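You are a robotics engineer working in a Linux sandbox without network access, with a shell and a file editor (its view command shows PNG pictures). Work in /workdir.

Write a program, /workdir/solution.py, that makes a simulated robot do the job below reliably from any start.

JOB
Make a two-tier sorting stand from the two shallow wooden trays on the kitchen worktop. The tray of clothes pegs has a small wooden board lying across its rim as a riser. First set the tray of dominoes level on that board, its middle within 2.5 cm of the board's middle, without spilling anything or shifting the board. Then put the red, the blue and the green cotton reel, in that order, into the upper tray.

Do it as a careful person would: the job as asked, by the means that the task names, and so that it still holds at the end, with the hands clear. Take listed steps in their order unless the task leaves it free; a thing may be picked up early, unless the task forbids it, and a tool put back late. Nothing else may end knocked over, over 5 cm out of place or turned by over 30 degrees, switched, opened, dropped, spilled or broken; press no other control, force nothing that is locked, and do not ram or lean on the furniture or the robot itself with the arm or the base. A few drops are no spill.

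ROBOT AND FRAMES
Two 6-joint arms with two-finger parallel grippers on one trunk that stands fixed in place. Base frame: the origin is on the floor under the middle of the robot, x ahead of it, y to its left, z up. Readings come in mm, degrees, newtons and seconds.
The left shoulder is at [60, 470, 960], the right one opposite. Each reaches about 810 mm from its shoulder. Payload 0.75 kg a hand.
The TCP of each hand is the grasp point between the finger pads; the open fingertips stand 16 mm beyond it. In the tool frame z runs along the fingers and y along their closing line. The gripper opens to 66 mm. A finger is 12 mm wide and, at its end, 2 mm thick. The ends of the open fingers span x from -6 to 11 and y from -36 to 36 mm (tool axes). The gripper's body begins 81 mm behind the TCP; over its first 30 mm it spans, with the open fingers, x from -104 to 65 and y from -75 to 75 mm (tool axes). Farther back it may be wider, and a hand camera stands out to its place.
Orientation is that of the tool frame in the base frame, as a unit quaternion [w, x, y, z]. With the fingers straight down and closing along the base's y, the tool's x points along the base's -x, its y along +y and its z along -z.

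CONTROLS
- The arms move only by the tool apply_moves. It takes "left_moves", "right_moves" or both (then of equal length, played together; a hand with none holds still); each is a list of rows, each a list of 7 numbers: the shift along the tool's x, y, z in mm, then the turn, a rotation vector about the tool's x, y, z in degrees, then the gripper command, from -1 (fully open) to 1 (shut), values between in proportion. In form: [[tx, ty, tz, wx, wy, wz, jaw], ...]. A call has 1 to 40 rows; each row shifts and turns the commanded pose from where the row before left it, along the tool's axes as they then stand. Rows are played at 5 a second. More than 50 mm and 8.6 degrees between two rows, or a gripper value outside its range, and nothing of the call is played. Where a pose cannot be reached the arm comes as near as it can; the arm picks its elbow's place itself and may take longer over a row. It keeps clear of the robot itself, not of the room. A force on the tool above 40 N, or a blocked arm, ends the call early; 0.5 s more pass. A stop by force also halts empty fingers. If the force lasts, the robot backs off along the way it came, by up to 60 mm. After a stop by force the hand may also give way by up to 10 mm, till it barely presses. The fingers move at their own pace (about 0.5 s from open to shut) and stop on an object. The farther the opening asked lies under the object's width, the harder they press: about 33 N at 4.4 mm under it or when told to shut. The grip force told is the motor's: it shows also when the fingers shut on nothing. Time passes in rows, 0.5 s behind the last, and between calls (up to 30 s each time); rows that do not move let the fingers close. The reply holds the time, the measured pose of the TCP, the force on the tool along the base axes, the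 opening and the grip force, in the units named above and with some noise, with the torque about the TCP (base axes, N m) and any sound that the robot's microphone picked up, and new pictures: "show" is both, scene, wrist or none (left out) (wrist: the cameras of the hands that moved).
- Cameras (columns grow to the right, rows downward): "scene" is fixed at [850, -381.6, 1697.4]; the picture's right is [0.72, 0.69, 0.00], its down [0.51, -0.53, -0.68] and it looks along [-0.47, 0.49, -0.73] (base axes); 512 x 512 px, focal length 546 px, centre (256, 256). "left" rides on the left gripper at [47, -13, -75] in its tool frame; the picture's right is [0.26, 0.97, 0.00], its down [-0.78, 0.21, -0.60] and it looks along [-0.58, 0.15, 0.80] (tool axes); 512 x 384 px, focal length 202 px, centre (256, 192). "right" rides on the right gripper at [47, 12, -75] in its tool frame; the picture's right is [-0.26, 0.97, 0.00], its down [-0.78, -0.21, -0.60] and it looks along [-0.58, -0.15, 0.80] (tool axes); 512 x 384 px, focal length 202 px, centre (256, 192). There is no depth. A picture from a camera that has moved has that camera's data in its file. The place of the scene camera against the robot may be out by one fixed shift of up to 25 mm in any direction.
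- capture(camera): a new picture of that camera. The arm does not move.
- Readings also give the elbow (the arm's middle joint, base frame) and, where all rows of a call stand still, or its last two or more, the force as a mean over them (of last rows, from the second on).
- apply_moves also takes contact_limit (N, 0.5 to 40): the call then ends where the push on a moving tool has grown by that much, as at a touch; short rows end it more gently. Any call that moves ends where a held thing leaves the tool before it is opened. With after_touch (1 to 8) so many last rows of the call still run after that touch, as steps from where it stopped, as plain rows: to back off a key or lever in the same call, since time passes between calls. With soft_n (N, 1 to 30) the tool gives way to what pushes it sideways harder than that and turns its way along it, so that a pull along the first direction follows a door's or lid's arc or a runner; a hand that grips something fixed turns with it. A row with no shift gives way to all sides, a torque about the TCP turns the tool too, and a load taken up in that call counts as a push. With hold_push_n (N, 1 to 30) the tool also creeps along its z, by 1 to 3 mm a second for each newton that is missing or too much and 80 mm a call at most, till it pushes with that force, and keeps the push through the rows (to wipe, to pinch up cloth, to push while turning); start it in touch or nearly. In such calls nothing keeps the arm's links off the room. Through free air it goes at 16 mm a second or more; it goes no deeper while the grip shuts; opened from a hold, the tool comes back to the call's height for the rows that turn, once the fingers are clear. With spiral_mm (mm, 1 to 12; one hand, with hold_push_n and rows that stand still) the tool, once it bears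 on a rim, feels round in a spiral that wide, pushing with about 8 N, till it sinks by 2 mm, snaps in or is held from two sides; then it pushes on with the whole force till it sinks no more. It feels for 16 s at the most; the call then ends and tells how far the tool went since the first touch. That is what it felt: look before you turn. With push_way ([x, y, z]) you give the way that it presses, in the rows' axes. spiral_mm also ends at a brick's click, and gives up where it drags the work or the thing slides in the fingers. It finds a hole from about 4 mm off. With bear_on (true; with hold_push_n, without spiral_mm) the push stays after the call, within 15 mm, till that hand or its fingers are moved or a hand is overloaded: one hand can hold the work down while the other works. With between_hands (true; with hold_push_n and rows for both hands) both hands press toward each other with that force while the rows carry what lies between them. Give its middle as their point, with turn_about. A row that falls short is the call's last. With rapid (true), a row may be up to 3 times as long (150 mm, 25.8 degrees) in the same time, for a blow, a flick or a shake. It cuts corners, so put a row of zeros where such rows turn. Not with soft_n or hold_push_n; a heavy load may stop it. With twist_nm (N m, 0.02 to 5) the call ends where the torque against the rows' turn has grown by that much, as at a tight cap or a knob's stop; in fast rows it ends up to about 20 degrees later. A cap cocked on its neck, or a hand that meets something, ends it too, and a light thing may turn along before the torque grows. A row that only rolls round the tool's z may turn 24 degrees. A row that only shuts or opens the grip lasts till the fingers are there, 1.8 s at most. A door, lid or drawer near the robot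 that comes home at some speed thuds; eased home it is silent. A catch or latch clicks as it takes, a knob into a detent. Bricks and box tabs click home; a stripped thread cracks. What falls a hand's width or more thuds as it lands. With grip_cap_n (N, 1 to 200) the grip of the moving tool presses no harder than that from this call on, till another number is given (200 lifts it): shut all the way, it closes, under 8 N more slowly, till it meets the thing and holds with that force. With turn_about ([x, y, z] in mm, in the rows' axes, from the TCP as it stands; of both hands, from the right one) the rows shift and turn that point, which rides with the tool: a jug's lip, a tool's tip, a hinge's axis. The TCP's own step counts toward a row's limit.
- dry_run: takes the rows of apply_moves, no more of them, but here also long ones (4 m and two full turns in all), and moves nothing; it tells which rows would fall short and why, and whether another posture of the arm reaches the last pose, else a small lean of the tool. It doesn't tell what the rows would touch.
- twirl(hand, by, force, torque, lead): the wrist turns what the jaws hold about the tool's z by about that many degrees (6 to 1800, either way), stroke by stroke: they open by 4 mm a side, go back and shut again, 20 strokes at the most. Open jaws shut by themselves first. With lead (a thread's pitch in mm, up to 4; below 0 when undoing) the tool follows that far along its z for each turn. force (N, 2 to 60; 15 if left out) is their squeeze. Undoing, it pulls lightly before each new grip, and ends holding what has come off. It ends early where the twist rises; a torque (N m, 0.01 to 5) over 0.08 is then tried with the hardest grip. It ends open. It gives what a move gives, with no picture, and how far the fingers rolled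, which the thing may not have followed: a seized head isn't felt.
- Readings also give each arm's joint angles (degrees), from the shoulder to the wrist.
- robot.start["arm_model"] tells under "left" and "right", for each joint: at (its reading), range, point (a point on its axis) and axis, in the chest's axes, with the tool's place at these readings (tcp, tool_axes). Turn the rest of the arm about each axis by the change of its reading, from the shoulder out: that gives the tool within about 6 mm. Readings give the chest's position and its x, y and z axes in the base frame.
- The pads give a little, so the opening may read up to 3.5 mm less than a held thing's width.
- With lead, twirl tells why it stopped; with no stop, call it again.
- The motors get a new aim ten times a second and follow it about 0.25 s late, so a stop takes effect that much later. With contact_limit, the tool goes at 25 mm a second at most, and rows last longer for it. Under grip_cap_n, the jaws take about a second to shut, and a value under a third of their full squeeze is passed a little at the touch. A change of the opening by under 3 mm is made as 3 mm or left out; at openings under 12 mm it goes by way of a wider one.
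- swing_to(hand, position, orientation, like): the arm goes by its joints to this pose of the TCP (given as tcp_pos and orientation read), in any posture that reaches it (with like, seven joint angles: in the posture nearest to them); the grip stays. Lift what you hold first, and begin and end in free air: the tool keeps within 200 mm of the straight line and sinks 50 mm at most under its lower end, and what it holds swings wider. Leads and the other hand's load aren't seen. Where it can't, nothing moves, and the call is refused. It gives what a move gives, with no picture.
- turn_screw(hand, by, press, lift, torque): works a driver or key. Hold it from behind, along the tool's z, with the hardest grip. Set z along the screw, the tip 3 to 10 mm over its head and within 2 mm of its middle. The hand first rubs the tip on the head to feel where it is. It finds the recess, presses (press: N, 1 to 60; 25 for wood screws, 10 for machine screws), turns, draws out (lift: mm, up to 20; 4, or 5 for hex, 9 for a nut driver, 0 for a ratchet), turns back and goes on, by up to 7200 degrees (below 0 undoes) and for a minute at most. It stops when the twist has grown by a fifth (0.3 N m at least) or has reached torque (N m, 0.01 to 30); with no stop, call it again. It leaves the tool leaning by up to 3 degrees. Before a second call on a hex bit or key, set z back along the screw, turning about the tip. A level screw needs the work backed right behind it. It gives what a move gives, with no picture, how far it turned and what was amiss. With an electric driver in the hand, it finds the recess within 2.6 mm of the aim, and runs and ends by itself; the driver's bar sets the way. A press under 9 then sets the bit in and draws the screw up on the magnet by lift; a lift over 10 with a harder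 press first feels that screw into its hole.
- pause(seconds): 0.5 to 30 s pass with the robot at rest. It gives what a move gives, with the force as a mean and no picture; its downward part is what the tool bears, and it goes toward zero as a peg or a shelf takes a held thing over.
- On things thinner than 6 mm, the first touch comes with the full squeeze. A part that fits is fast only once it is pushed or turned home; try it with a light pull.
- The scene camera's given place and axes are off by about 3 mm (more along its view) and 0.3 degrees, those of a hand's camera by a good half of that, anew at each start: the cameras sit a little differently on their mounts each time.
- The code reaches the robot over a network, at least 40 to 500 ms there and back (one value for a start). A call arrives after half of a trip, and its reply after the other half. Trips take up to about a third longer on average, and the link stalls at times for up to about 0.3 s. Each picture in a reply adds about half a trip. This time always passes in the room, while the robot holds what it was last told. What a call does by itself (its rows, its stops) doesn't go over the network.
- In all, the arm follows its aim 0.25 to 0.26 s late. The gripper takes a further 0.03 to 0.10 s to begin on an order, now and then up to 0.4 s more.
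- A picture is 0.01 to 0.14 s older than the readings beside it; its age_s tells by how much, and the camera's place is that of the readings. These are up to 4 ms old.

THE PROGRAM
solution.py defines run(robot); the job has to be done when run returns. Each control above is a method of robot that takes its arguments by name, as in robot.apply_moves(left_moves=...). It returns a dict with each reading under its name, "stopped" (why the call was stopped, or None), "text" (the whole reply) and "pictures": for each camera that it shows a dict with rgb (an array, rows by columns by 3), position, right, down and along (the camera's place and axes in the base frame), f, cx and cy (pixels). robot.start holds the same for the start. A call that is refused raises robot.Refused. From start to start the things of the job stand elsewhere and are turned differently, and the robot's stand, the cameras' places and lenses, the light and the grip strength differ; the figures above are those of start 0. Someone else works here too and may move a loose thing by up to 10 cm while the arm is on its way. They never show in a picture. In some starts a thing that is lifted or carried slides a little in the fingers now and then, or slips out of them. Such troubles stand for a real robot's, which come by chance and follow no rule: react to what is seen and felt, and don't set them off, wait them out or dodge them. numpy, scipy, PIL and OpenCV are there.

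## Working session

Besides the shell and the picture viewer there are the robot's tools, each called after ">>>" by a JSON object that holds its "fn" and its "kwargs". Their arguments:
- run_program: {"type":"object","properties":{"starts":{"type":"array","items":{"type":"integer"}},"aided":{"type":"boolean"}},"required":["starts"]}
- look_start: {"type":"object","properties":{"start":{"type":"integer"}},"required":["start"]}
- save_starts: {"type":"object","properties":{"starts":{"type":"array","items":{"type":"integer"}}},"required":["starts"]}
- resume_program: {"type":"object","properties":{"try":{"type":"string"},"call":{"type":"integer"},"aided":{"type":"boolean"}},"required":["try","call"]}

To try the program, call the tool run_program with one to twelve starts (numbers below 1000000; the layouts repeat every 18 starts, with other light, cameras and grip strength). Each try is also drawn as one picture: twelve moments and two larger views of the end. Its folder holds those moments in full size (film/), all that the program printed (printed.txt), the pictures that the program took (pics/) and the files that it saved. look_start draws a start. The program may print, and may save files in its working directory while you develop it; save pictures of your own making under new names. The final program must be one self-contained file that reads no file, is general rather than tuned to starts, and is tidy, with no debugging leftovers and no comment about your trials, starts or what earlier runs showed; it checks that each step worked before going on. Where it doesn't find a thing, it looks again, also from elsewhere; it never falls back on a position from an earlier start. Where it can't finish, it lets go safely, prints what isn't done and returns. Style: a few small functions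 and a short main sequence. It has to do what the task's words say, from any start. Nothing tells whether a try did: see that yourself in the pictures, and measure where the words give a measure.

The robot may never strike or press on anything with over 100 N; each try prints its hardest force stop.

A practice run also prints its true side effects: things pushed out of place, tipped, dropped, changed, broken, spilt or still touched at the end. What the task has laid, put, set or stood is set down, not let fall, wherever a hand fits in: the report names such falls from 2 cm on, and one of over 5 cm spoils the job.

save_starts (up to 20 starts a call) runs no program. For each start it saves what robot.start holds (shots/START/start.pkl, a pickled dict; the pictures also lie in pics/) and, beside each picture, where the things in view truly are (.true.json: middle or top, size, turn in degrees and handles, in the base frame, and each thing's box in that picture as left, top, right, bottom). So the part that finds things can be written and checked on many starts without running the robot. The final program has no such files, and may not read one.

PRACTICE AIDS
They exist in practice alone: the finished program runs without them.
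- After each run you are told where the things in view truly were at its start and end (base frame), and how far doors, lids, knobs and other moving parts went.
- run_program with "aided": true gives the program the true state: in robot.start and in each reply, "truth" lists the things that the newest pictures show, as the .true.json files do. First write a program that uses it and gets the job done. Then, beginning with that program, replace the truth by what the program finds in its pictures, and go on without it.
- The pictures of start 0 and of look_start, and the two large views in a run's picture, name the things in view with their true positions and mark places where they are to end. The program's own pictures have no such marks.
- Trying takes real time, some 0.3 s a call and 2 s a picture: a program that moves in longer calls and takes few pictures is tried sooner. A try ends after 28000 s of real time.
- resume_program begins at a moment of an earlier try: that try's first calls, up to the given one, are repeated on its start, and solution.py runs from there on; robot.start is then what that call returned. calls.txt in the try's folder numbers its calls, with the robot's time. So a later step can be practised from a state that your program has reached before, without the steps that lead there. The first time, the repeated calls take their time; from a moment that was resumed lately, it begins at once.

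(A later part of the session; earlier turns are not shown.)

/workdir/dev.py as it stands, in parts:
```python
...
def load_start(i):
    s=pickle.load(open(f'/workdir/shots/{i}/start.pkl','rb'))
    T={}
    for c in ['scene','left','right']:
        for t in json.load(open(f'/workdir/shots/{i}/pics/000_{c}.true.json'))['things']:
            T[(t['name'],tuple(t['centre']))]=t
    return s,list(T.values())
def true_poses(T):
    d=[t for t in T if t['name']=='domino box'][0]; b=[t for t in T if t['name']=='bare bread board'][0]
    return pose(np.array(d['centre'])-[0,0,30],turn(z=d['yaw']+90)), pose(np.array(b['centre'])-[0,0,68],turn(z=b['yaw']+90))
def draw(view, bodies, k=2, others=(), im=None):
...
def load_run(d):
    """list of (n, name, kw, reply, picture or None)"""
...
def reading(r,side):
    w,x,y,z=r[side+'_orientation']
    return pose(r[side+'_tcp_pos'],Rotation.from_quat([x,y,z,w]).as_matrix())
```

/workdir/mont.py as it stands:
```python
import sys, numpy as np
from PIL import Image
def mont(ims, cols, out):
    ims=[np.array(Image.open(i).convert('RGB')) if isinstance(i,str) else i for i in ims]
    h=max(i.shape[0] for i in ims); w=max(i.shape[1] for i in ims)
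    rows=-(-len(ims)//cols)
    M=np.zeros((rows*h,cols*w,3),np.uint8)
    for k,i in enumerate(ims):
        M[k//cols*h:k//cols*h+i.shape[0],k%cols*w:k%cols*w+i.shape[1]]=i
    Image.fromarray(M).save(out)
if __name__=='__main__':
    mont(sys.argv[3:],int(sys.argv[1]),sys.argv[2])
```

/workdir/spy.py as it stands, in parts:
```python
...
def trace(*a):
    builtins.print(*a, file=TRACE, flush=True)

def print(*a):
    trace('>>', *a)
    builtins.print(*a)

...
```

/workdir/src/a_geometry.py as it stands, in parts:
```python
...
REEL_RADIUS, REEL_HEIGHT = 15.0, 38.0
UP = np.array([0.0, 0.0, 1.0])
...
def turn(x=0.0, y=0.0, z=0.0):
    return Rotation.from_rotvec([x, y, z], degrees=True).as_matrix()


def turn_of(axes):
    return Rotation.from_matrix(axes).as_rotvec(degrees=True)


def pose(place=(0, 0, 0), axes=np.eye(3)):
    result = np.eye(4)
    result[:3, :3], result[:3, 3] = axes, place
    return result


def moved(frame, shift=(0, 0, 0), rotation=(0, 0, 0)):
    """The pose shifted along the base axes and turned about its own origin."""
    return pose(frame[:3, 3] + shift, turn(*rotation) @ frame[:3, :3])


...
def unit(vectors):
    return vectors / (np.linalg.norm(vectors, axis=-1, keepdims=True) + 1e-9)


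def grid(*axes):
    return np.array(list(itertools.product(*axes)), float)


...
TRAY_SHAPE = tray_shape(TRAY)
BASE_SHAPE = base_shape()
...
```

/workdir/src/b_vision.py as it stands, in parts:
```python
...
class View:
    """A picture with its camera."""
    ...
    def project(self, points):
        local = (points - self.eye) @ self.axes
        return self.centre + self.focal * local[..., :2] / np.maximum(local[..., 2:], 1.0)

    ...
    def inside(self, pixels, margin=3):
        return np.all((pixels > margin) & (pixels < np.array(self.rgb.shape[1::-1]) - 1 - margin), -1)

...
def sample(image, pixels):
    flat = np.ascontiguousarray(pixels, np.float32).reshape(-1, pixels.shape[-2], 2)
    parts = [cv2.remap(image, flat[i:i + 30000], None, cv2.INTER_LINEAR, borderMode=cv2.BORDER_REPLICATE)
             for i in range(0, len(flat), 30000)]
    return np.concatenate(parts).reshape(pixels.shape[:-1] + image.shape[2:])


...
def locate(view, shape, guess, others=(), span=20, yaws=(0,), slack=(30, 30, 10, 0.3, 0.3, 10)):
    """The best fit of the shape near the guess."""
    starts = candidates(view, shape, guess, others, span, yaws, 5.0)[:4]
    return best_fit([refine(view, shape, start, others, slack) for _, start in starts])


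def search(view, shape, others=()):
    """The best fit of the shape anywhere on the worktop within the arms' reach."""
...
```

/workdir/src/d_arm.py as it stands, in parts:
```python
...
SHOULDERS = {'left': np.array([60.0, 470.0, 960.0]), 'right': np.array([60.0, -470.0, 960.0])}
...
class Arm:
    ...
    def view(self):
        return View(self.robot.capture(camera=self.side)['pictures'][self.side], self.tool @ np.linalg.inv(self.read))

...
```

View /workdir/dbg/m.png

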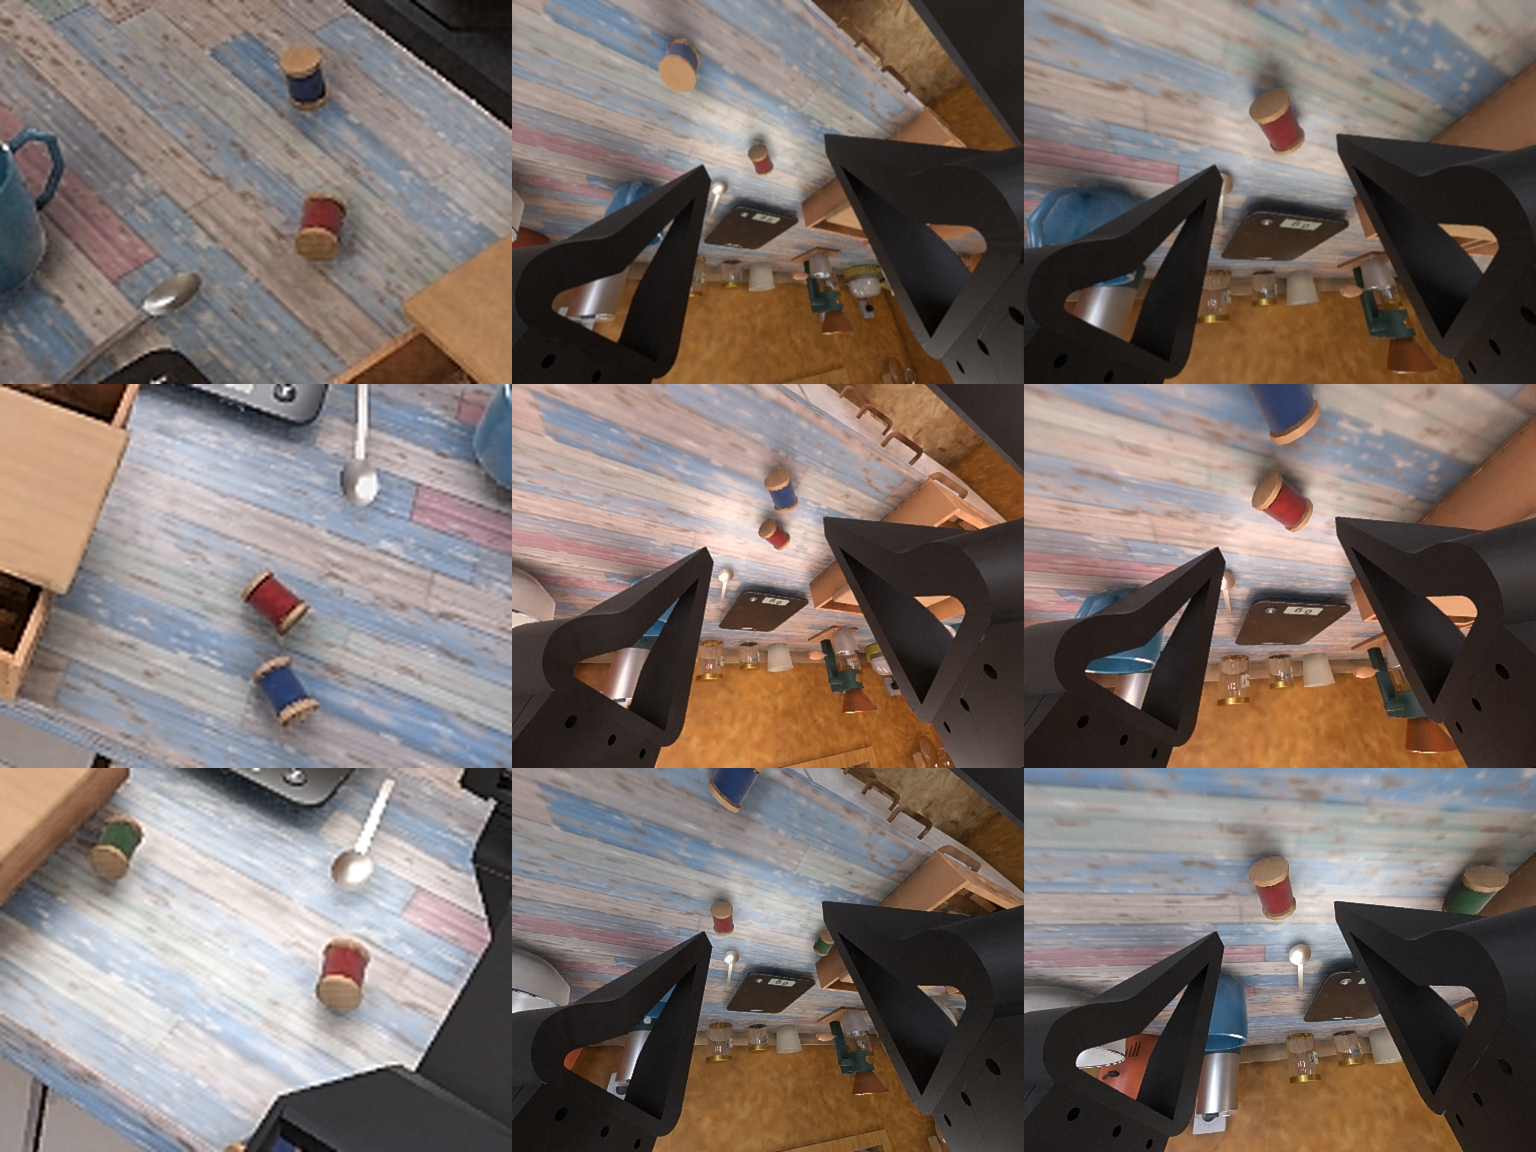

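```bash
cd /workdir && cp src/c_reels.py c_reels_old.py && cat > src/c_reels.py <<'EOF'


# ---------------------------------------------------------------- reels in pictures

HUES = {'red': 3.0, 'blue': -108.0, 'green': 124.0}
WOOD_HUE = 50.0
# A reel's origin is its middle, and its z is its axis. It stands, or lies in one of twelve directions.
REEL_RESTS = [pose(REEL_HEIGHT / 2 * UP)] + [pose(14 * UP, turn(z=yaw) @ turn(y=90)) for yaw in range(0, 180, 15)]


def hue_map(view, hue, spread=0.8):
    """How surely each pixel has that hue, an angle in the plane of log(red / green) and log(green / blue)."""
    chroma = view.logs[..., :2] - view.logs[..., 1:]
    pale = (view.logs.mean(2) > 4.5) & (np.linalg.norm(chroma, axis=2) < 0.22)
    if pale.sum() > 1000:
        chroma = chroma - np.median(chroma[pale], 0) * 0.7
    local = chroma @ turn(z=hue)[:2, :2].astype(np.float32)
    return np.clip((local[..., 0] - abs(local[..., 1]) / spread - 0.03) / 0.08, 0, 1) * (view.rgb.max(2) > 30)


def circle(count):
    angles = np.arange(count) * 2 * np.pi / count
    return np.stack([np.cos(angles), np.sin(angles)], 1)


def reel_scores(view, maps, middles, axis):
    """How well a reel with that axis matches at each place: darker thread of its colour between wooden flanges."""
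    def look(image, *parts):
        points = middles[:, None] + sum(way[:, None] * np.atleast_2d(amount)[..., None] for way, amount in parts)
        return sample(image, view.project(points))

    thread_map, wood_map, light = maps
    sight = unit(view.eye - middles)
    axis = np.sign(sight @ axis)[:, None] * axis
    side = unit(np.cross(axis, sight))
    front, upward = np.cross(side, axis), np.cross(sight, side)
    round_, along = grid([-0.7, 0, 0.7], [-11, -4, 3]).T
    body = (front, 13 * np.cos(round_)), (side, 13 * np.sin(round_)), (axis, along)
    disc = (side, 9 * circle(6)[:, 0]), (front, 9 * circle(6)[:, 1]), (axis, 17)
    far_flange = (front, 14.5 * np.cos(round_[::3])), (side, 14.5 * np.sin(round_[::3])), (axis, -17)
    beside = (side, np.tile([-18, 18], 3)), (axis, np.repeat([-11, -4, 3], 2))
    squash = 15 * (axis * sight).sum(1, keepdims=True) + 2 * (front * sight).sum(1, keepdims=True)
    inner, outer = (look(view.yellow, (side, wide * circle(12)[:, 0]), (upward, high * circle(12)[:, 1]), (axis, 17))
                    for wide, high in ((12, np.maximum(squash - 3, 0)), (19, squash + 4)))
    bright = look(light, *disc).mean(1, keepdims=True)
    thread, spill = ((look(thread_map, *part) * np.clip((bright - look(light, *part)) / 0.25, 0, 1)).mean(1)
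                     for part in (body, beside))
    outline = np.clip((inner - outer) / 40, 0, 1).mean(1)
    return (thread * (1 - 0.8 * spill) * look(wood_map, *disc).mean(1) * outline
            * (0.6 + 0.4 * look(wood_map, *far_flange).mean(1)))


def spot_reel(view, colour, around, span):
    """The likeliest pose of the reel within span of a point on the surface that bears it, and how well it matches."""
    maps = hue_map(view, HUES[colour]), hue_map(view, WOOD_HUE, 0.6), view.logs.mean(2)
    ticks = np.arange(-span, span + 1, 3.0)
    best = (None, 0.0)
    for rest in REEL_RESTS:
        middles = around + rest[:3, 3] + grid(ticks, ticks, [0])
        pixels = view.project(middles - 4 * UP)
        middles = middles[view.inside(pixels) & (sample(maps[0], pixels[:, None])[:, 0] > 0.3)]
        if len(middles):
            scores = reel_scores(view, maps, middles, rest[:3, 2])
            near = np.linalg.norm(middles - middles[scores.argmax()], axis=1) < 8
            if scores.max() > best[1]:
                best = pose(np.average(middles[near], 0, scores[near] ** 6 + 1e-18), rest[:3, :3]), scores.max()
    return best
EOF
cat > t5.py <<'EOF'
from dev import *
import os
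rows=[]; t0=time.time()
for i in sorted(int(x) for x in os.listdir('shots')):
    s,T=load_start(i)
    v=View(s['pictures']['scene']); D,B=true_poses(T)
    fb=locate(v,BASE_SHAPE,B,[(TRAY_SHAPE,D)],30)[0]; off=fb[:3,3]-B[:3,3]
    reels=[t for t in T if t['name']=='cotton reel']
    out=[]
    sT,_=load_start(i%18)
    reels=[t for t in load_start(i%18)[1] if t['name']=='cotton reel']
    for c in HUES:
        f,sc=spot_reel(v,c,np.array([450,-250,905.])+off,260)
        e=min(np.linalg.norm(f[:2,3]-off[:2]-np.array(t['centre'][:2])) for t in reels)
        out.append('%.2f%s%s'%(sc,' ' if f[2,2]>.9 else 'L',' ' if e<4 else '(%d)'%e))
    rows.append('%2d '%i+' '.join(out))
for k in range(0,len(rows),3): print(' | '.join('%-36s'%r for r in rows[k:k+3]))
print(time.time()-t0)
EOF
python3 t5.py
```

```text
 0 0.13L(149) 0.08 (4) 0.02L(8)      |  1 0.99   0.68 (4) 0.86 (5)          |  2 0.25L(172) 0.24L(32) 0.04L(27)   
 3 0.85   0.24L(248) 0.35            |  4 0.12 (7) 0.17   0.27              |  5 0.90 (4) 0.29L(286) 0.62         
 6 0.56   0.15 (4) 0.91              |  7 0.25L(112) 0.09L(33) 0.01 (11)    |  8 0.96   0.54   0.50               
 9 0.39 (4) 0.13L(30) 0.17 (4)       | 10 0.71   0.59   0.52                | 11 0.88   0.19 (5) 0.25 (4)         
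12 0.92   0.52   0.53                | 13 0.96   0.44   0.52                | 14 0.98   0.55   0.86               
15 0.10 (7) 0.05L(106) 0.23          | 16 0.12   0.09 (6) 0.09 (4)          | 17 0.60   0.37   0.40               
18 0.12L(175) 0.07 (117) 0.01L(12)   | 19 0.52 (4) 0.26   0.43              | 20 0.13L(166) 0.36L(29) 0.02 (9)    
21 0.09L(244) 0.08L(87) 0.02 (10)    | 22 0.65   0.46   0.47                | 23 0.25L(180) 0.06L(27) 0.01L(10)   
24 0.89   0.25L(40) 0.65             | 25 0.18L(196) 0.07L(72) 0.01L(11)    | 26 0.92   0.24   0.10 (6)           
27 0.61   0.29L(36) 0.41             | 28 0.64   0.33   0.47                | 29 0.59   0.16L(37) 0.02 (10)       
30 0.28L(195) 0.19L(29) 0.01 (12)    | 31 0.13L(261) 0.10L(25) 0.01L(11)    | 32 0.95   0.40   0.24               
33 0.39   0.30   0.40                | 34 0.85 (4) 0.74   0.92 (4)          | 35 0.96   0.44   0.61               
46 0.84   0.45   0.64                | 52 1.00   0.82   0.80               
43.00976371765137
```

```bash
cd /workdir && cat > t12.py <<'EOF'
from dev import *
import os
offs={}
for i in sorted(int(x) for x in os.listdir('shots')):
    s,T=load_start(i)
    v=View(s['pictures']['scene']); D,B=true_poses(T)
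    fb=search(v,BASE_SHAPE)[0]; offs[i]=fb[:3,3]-B[:3,3]
pickle.dump(offs,open('offs.pkl','wb'))
print({i:offs[i] for i in (0,2,7,9)})
for i in (0,2,7,3):
    s,T=load_start(i); v=View(s['pictures']['scene'])
    print(i,v.eye,[ (t['centre']) for t in T if t['name']=='cotton reel'])
ims=[]
for i in (0,2,7,20,25,30):
    s,T=load_start(i); v=View(s['pictures']['scene'])
    c=v.project(np.mean([t['centre'] for t in T if t['name']=='cotton reel'],0)+offs[i]).astype(int)
    im=np.pad(v.rgb.astype(np.uint8),((100,100),(100,100),(0,0)))[c[1]+45:c[1]+155,c[0]+35:c[0]+165]
    ims.append(cv2.resize(im,None,fx=3,fy=3,interpolation=cv2.INTER_CUBIC))
mont(ims,3,'dbg/m.png')
EOF
python3 t12.py
```

```text
{0: array([-6.3, 18.3,  4.8]), 2: array([11.2, -6.7,  7. ]), 7: array([ 1. , 12.2,  6.9]), 9: array([14.5,  2.2,  8.2])}
0 [ 850.  -381.6 1697.4] [[558.0, -225.0, 924.0], [467.0, -213.0, 924.0], [623.0, -176.0, 924.0]]
2 [ 467.5 -552.9 1691.5] [[354.0, -253.0, 924.0], [436.0, -293.0, 924.0], [365.0, -175.0, 924.0]]
7 [ 532.9 -493.7 1684.4] [[409.0, -175.0, 924.0], [332.0, -273.0, 924.0], [463.0, -193.0, 924.0]]
3 [ 734.6  328.1 1774.7] [[421.0, -305.0, 924.0], [408.0, -217.0, 924.0], [340.0, -236.0, 924.0]]
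```

View /workdir/dbg/m.png

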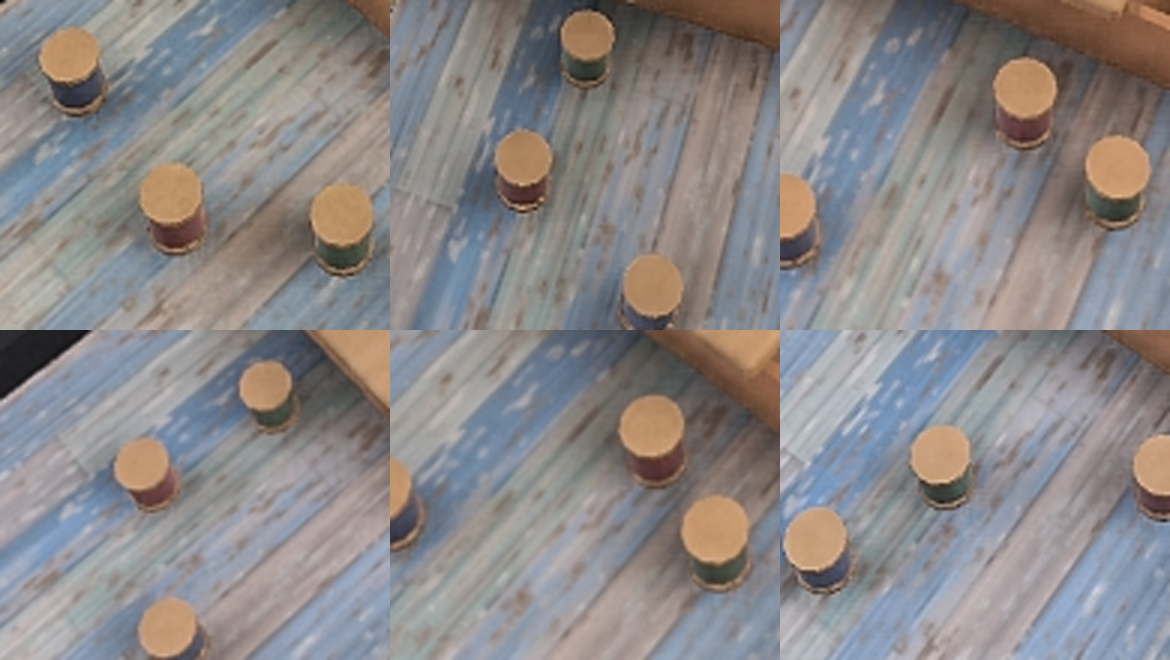

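```bash
cd /workdir && python3 - <<'EOF'
p='/workdir/src/c_reels.py'
s=open(p).read()
i=s.index("def spot_reel")
s=s[:i]+'''def spot_reel(view, colour, around, span):
    """The likeliest pose of the reel within span of a point on the surface that bears it, and how well it matches."""
    maps = hue_map(view, HUES[colour]), hue_map(view, WOOD_HUE, 0.6), view.logs.mean(2)
    ticks = np.arange(-span, span + 1, 3.0)
    feet = around + grid(ticks, ticks, [0])
    facing = view.project(feet + 13 * UP + 10 * unit((view.eye - feet) * [1, 1, 0]))
    feet = feet[view.inside(facing) & (sample(cv2.dilate(maps[0], np.ones((5, 5))), facing[:, None])[:, 0] > 0.3)]
    best = (None, 0.0)
    for rest in REEL_RESTS if len(feet) else ():
        scores = reel_scores(view, maps, feet + rest[:3, 3], rest[:3, 2])
        near = np.linalg.norm(feet - feet[scores.argmax()], axis=1) < 8
        if scores.max() > best[1]:
            best = moved(rest, np.average(feet[near], 0, scores[near] ** 6)), scores.max()
    return best
'''
open(p,'w').write(s)
p='/workdir/t5.py'
s=open(p).read()
s=s.replace("fb=locate(v,BASE_SHAPE,B,[(TRAY_SHAPE,D)],30)[0]; off=fb[:3,3]-B[:3,3]","off=pickle.load(open('offs.pkl','rb'))[i]").replace("e<4 ","e<6 ")
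open(p,'w').write(s)
EOF
python3 t5.py
```

```text
 0 0.95   0.63   0.50                |  1 0.99   0.68   0.86                |  2 0.82   0.31   0.48               
 3 0.85   0.44   0.56                |  4 0.89   0.79   0.84                |  5 0.90   0.37L(285) 0.78           
 6 0.99   0.66   0.91                |  7 0.92   0.26   0.30                |  8 0.96   0.54   0.85               
 9 0.98   0.62   0.85                | 10 0.72   0.59   0.53                | 11 1.00   0.66   0.77               
12 0.96   0.58   0.81                | 13 0.96   0.48   0.71                | 14 0.98   0.55   0.86               
15 0.92   0.39   0.85                | 16 0.15L(159) 0.38   0.33            | 17 0.60   0.41   0.61               
18 0.90   0.56   0.28                | 19 0.91   0.70   0.90                | 20 0.87   0.36L(29) 0.51            
21 0.90   0.13   0.46                | 22 0.82   0.58   0.81                | 23 0.69   0.15   0.38               
24 1.00   0.31   0.85                | 25 0.87   0.39   0.29                | 26 0.99   0.57   0.56               
27 0.90   0.75   0.91                | 28 0.84   0.51   0.63                | 29 0.99   0.32   0.45               
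30 0.60   0.40   0.30                | 31 0.90   0.15   0.25                | 32 0.95   0.67   0.33               
33 0.75   0.68   0.81                | 34 0.85   0.74   0.92                | 35 0.96   0.67   0.84               
46 0.84   0.49   0.64                | 52 1.00   0.82   0.89               
34.307005167007446
```

```bash
cd /workdir && cat > t13.py <<'EOF'
from dev import *
import re
for d in sys.argv[1:]:
    L=load_run(d); truth=None; off=None
    tr=open(d+'/trace.txt').read()
    m=re.search(r'align right.*offset \[(.*?)\] skew \[(.*?)\]',tr); offset=np.array(m[1].split(),float); skew=turn(*np.array(m[2].split(),float))
    print(d)
    last={}
    for n,name,kw,r,p in L:
        if 'right_tcp_pos' in r: read=reading(r,'right'); op=r['right_opening']
        if p is None or kw['camera']=='left': continue
        if off is None:
            T=[t for t in json.load(open('shots/%d/pics/000_scene.true.json'%(int(d.split('start')[1])%18)))['things']]
            off=search(View(p),BASE_SHAPE)[0][:3,3]-true_poses(T)[1][:3,3]
        if n<int(0.7*len(L)) : continue
        reels=[t for t in r.get('truth',[]) if t['name']=='cotton reel']
        v=View(p) if kw['camera']=='scene' else View(p,moved(read,offset)@pose(axes=skew)@np.linalg.inv(read))
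        out=[]
        for c in HUES:
            f,sc=spot_reel(v,c,np.array([420,-250,905.])+off,230)
            if f is None: out.append('-'); continue
            t=min(reels,key=lambda t:np.linalg.norm(f[:3,3]-off-t['centre']),default=None)
            e=999 if t is None else np.linalg.norm(f[:3,3]-off-t['centre'])
            out.append('%.2f %s e%d%s'%(sc,'S' if f[2,2]>.9 else 'L%d'%np.round(np.degrees(np.arctan2(f[1,2],f[0,2]))),e,'' if e>30 else ' t%d'%t['tilt']))
        print('  #%d %-5s %d'%(n,kw['camera'],len(reels)),' | '.join('%-22s'%o for o in out))
EOF
python3 t13.py runs/009_start1 runs/009_start16 runs/009_start32
```

```text
runs/009_start1
  #58 scene 2 0.72 L45 e2 t90        | 0.65 S e6 t0           | 0.00 L105 e180        
  #61 right 2 0.59 L45 e12 t90       | 0.52 S e3 t0           | 0.00 L135 e208        
  #65 right 2 0.12 L75 e45           | 0.84 S e21 t0          | 0.00 L105 e261        
  #69 right 2 0.65 L45 e13 t90       | 0.04 L45 e133          | 0.00 L165 e27 t90     
  #74 right 2 0.64 L45 e8 t90        | 0.08 L90 e165          | 0.00 L75 e59          
  #80 right 2 0.12 S e249            | 0.91 S e6 t0           | -                     
runs/009_start16
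  #57 scene 2 0.82 L75 e1 t90        | 0.90 L45 e1 t90        | -                     
  #60 right 2 0.62 L75 e8 t90        | 0.41 L45 e9 t90        | -                     
  #64 right 2 0.30 L75 e10 t90       | 0.01 S e158            | -                     
  #68 right 2 0.57 L60 e7 t90        | 0.10 L150 e109         | 0.00 L120 e31         
  #73 right 2 0.88 L75 e5 t90        | 0.08 S e23 t90         | -                     
  #78 right 2 0.64 L60 e9 t90        | 0.44 L45 e9 t90        | 0.00 L90 e145         
runs/009_start32
  #59 right 3 0.41 L15 e3 t90        | 0.08 L150 e9 t90       | 0.34 L15 e0 t90       
  #63 right 3 0.12 L15 e5 t90        | 0.96 L165 e5 t90       | 0.00 S e188           
  #67 right 3 0.83 L15 e1 t90        | 0.03 L135 e68          | 0.81 L15 e4 t90       
  #72 right 3 0.54 L15 e3 t90        | 0.07 L105 e168         | 0.56 L0 e3 t90        
  #76 right 3 0.07 S e41             | 0.91 L165 e4 t90       | 0.10 S e48            
  #80 right 3 0.09 L165 e146         | 0.05 S e86             | 0.35 L15 e3 t90       
```

```bash
cd /workdir && cat > t14.py <<'EOF'
from dev import *
import os
for i in sorted(int(x) for x in os.listdir('shots')):
    if i>=18 and i not in (28,32,34,46,52): continue
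    s,T=load_start(i); v=View(s['pictures']['scene']); D,B=true_poses(T)
    o=[]
    tg=[B[:3,3]+[0,0,100],D[:3,3]+[0,0,40],B[:3,3]+[0,-230,20]]
    for side,sg in (('left',1),('right',-1)):
        r=[]
        for a in (0,35,70):
            p=SHOULDERS[side]+turn(z=a*sg)@[220,0,210]
            pts=np.array([p+[0,0,h] for h in (0,100,200)]+[(p+SHOULDERS[side])/2*[1,1,0]+[0,0,1320]])
            r.append(min(np.linalg.norm(np.cross(pts-v.eye,unit(t-v.eye)),axis=1).min() for t in tg))
        o.append(np.array(r).astype(int))
    print(i,v.eye.astype(int),np.array(s['left_tcp_pos']).astype(int),np.array(s['right_tcp_pos']).astype(int),*o)
EOF
python3 t14.py
```

```text
0 [ 850 -381 1697] [ 263  645 1143] [ 267 -113 1150] [412 499 598] [390 501 629]
1 [ 715  501 1689] [ 278   83 1151] [ 300 -187 1152] [260 373 492] [367 459 539]
2 [ 467 -552 1691] [ 272   99 1151] [ 308 -173 1151] [271 357 443] [151 246 360]
3 [ 734  328 1774] [ 270  105 1151] [ 298 -190 1152] [237 359 476] [331 434 525]
4 [ 821 -385 1706] [ 263  120 1152] [ 266 -114 1151] [269 355 436] [272 391 515]
5 [ 658  510 1732] [ 336  112 1151] [ 263 -122 1150] [176 294 412] [304 393 478]
6 [ 873 -299 1580] [ 260  128 1151] [ 259 -129 1151] [314 404 477] [328 449 568]
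7 [ 532 -493 1684] [ 273   98 1150] [ 262 -123 1151] [368 464 545] [194 300 405]
8 [ 913  328 1707] [ 256  135 1151] [ 264 -117 1151] [205 303 416] [368 468 551]
9 [ 798 -339 1669] [ 276   87 1150] [ 261 -122 1151] [365 463 548] [278 397 520]
10 [ -630 -1200  1941] [ 300  470 1158] [ 300 -470 1158] [243 330 426] [116 120  82]
11 [ 967 -199 1769] [ 265  643 1144] [ 259 -129 1152] [380 473 574] [362 480 597]
12 [ 686  443 1792] [ 300  470 1178] [ 270 -229 1182] [278 401 486] [301 396 486]
13 [ 657  467 1768] [ 274   93 1151] [ 256 -136 1152] [186 306 421] [334 430 518]
14 [ 752  553 1632] [ 300  469 1158] [ 300 -470 1157] [191 301 430] [333 415 488]
15 [ 833 -340 1669] [ 266  116 1151] [ 256 -134 1151] [334 427 511] [336 455 577]
16 [-134 -205 1797] [ 300  469 1157] [ 273 -224 1152] [358 483 538] [228 297 340]
17 [ 895  393 1843] [ 270  638 1143] [ 263 -121 1152] [352 459 588] [368 471 557]
28 [ 657  390 1886] [ 274   95 1150] [ 300 -470 1158] [155 273 396] [329 435 530]
32 [-277 -472 1710] [ 338  107 1151] [ 300 -470 1158] [270 371 469] [152 194 213]
34 [ 668  587 1708] [ 300  469 1157] [ 294 -196 1152] [259 361 472] [334 421 501]
46 [ 432  619 1820] [ 273   98 1151] [ 300 -470 1158] [ 86 174 294] [334 430 521]
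52 [ 750 -968 1678] [ 277   86 1151] [ 296 -193 1152] [353 422 489] [196 273 403]
```

```bash
cd /workdir && cat > t15.py <<'EOF'
from dev import *
L=load_run('runs/008_start10'); ims=[]
off=np.array([10.7,19.6,-1.7])
for n,name,kw,r,p in L:
    if p is not None and n in (35,39):
        v=View(p); t=[t for t in r['truth'] if t['name']=='domino box'][0]; print(t)
        D=pose(np.array(t['centre'])-[0,0,30]+off); B=pose(np.array([370,-30,905])+off)
        f=locate(v,TRAY_SHAPE,D,[(BASE_SHAPE,B)],20,(-4,0,4),(15,15,6,6,6,6)); print(f[0][:3,3]-D[:3,3],turn_of(f[0][:3,:3]),f[1:])
        c=(v.project(D[:3,3])*4).astype(int)
        ims.append(draw(v,[(TRAY_SHAPE,f[0])],k=4)[c[1]-300:c[1]+200,c[0]-320:c[0]+320])
mont(ims,2,'dbg/m.png')
EOF
python3 t15.py
```

```text
{'name': 'domino box', 'centre': [367.0, -21.0, 1029.0], 'size': [200.0, 240.0, 60.0], 'yaw': -91.0, 'tilt': 4, 'foot_top_z': [988.0, 1070.0], 'handles': [[251.0, -21.0, 1053.0], [484.0, -23.0, 1041.0]]}
[-1.4 -0.2  0.2] [ 1.7  2.  -2.7] (np.float64(0.6305970149253731), 169)
{'name': 'domino box', 'centre': [367.0, -21.0, 1014.0], 'size': [200.0, 240.0, 60.0], 'yaw': -90.0, 'tilt': 2, 'foot_top_z': [979.0, 1049.0], 'handles': [[251.0, -21.0, 1037.0], [484.0, -22.0, 1027.0]]}
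[-0.3  1.7  0.1] [0.1 1.7 0. ] (np.float64(0.531496062992126), 135)
```

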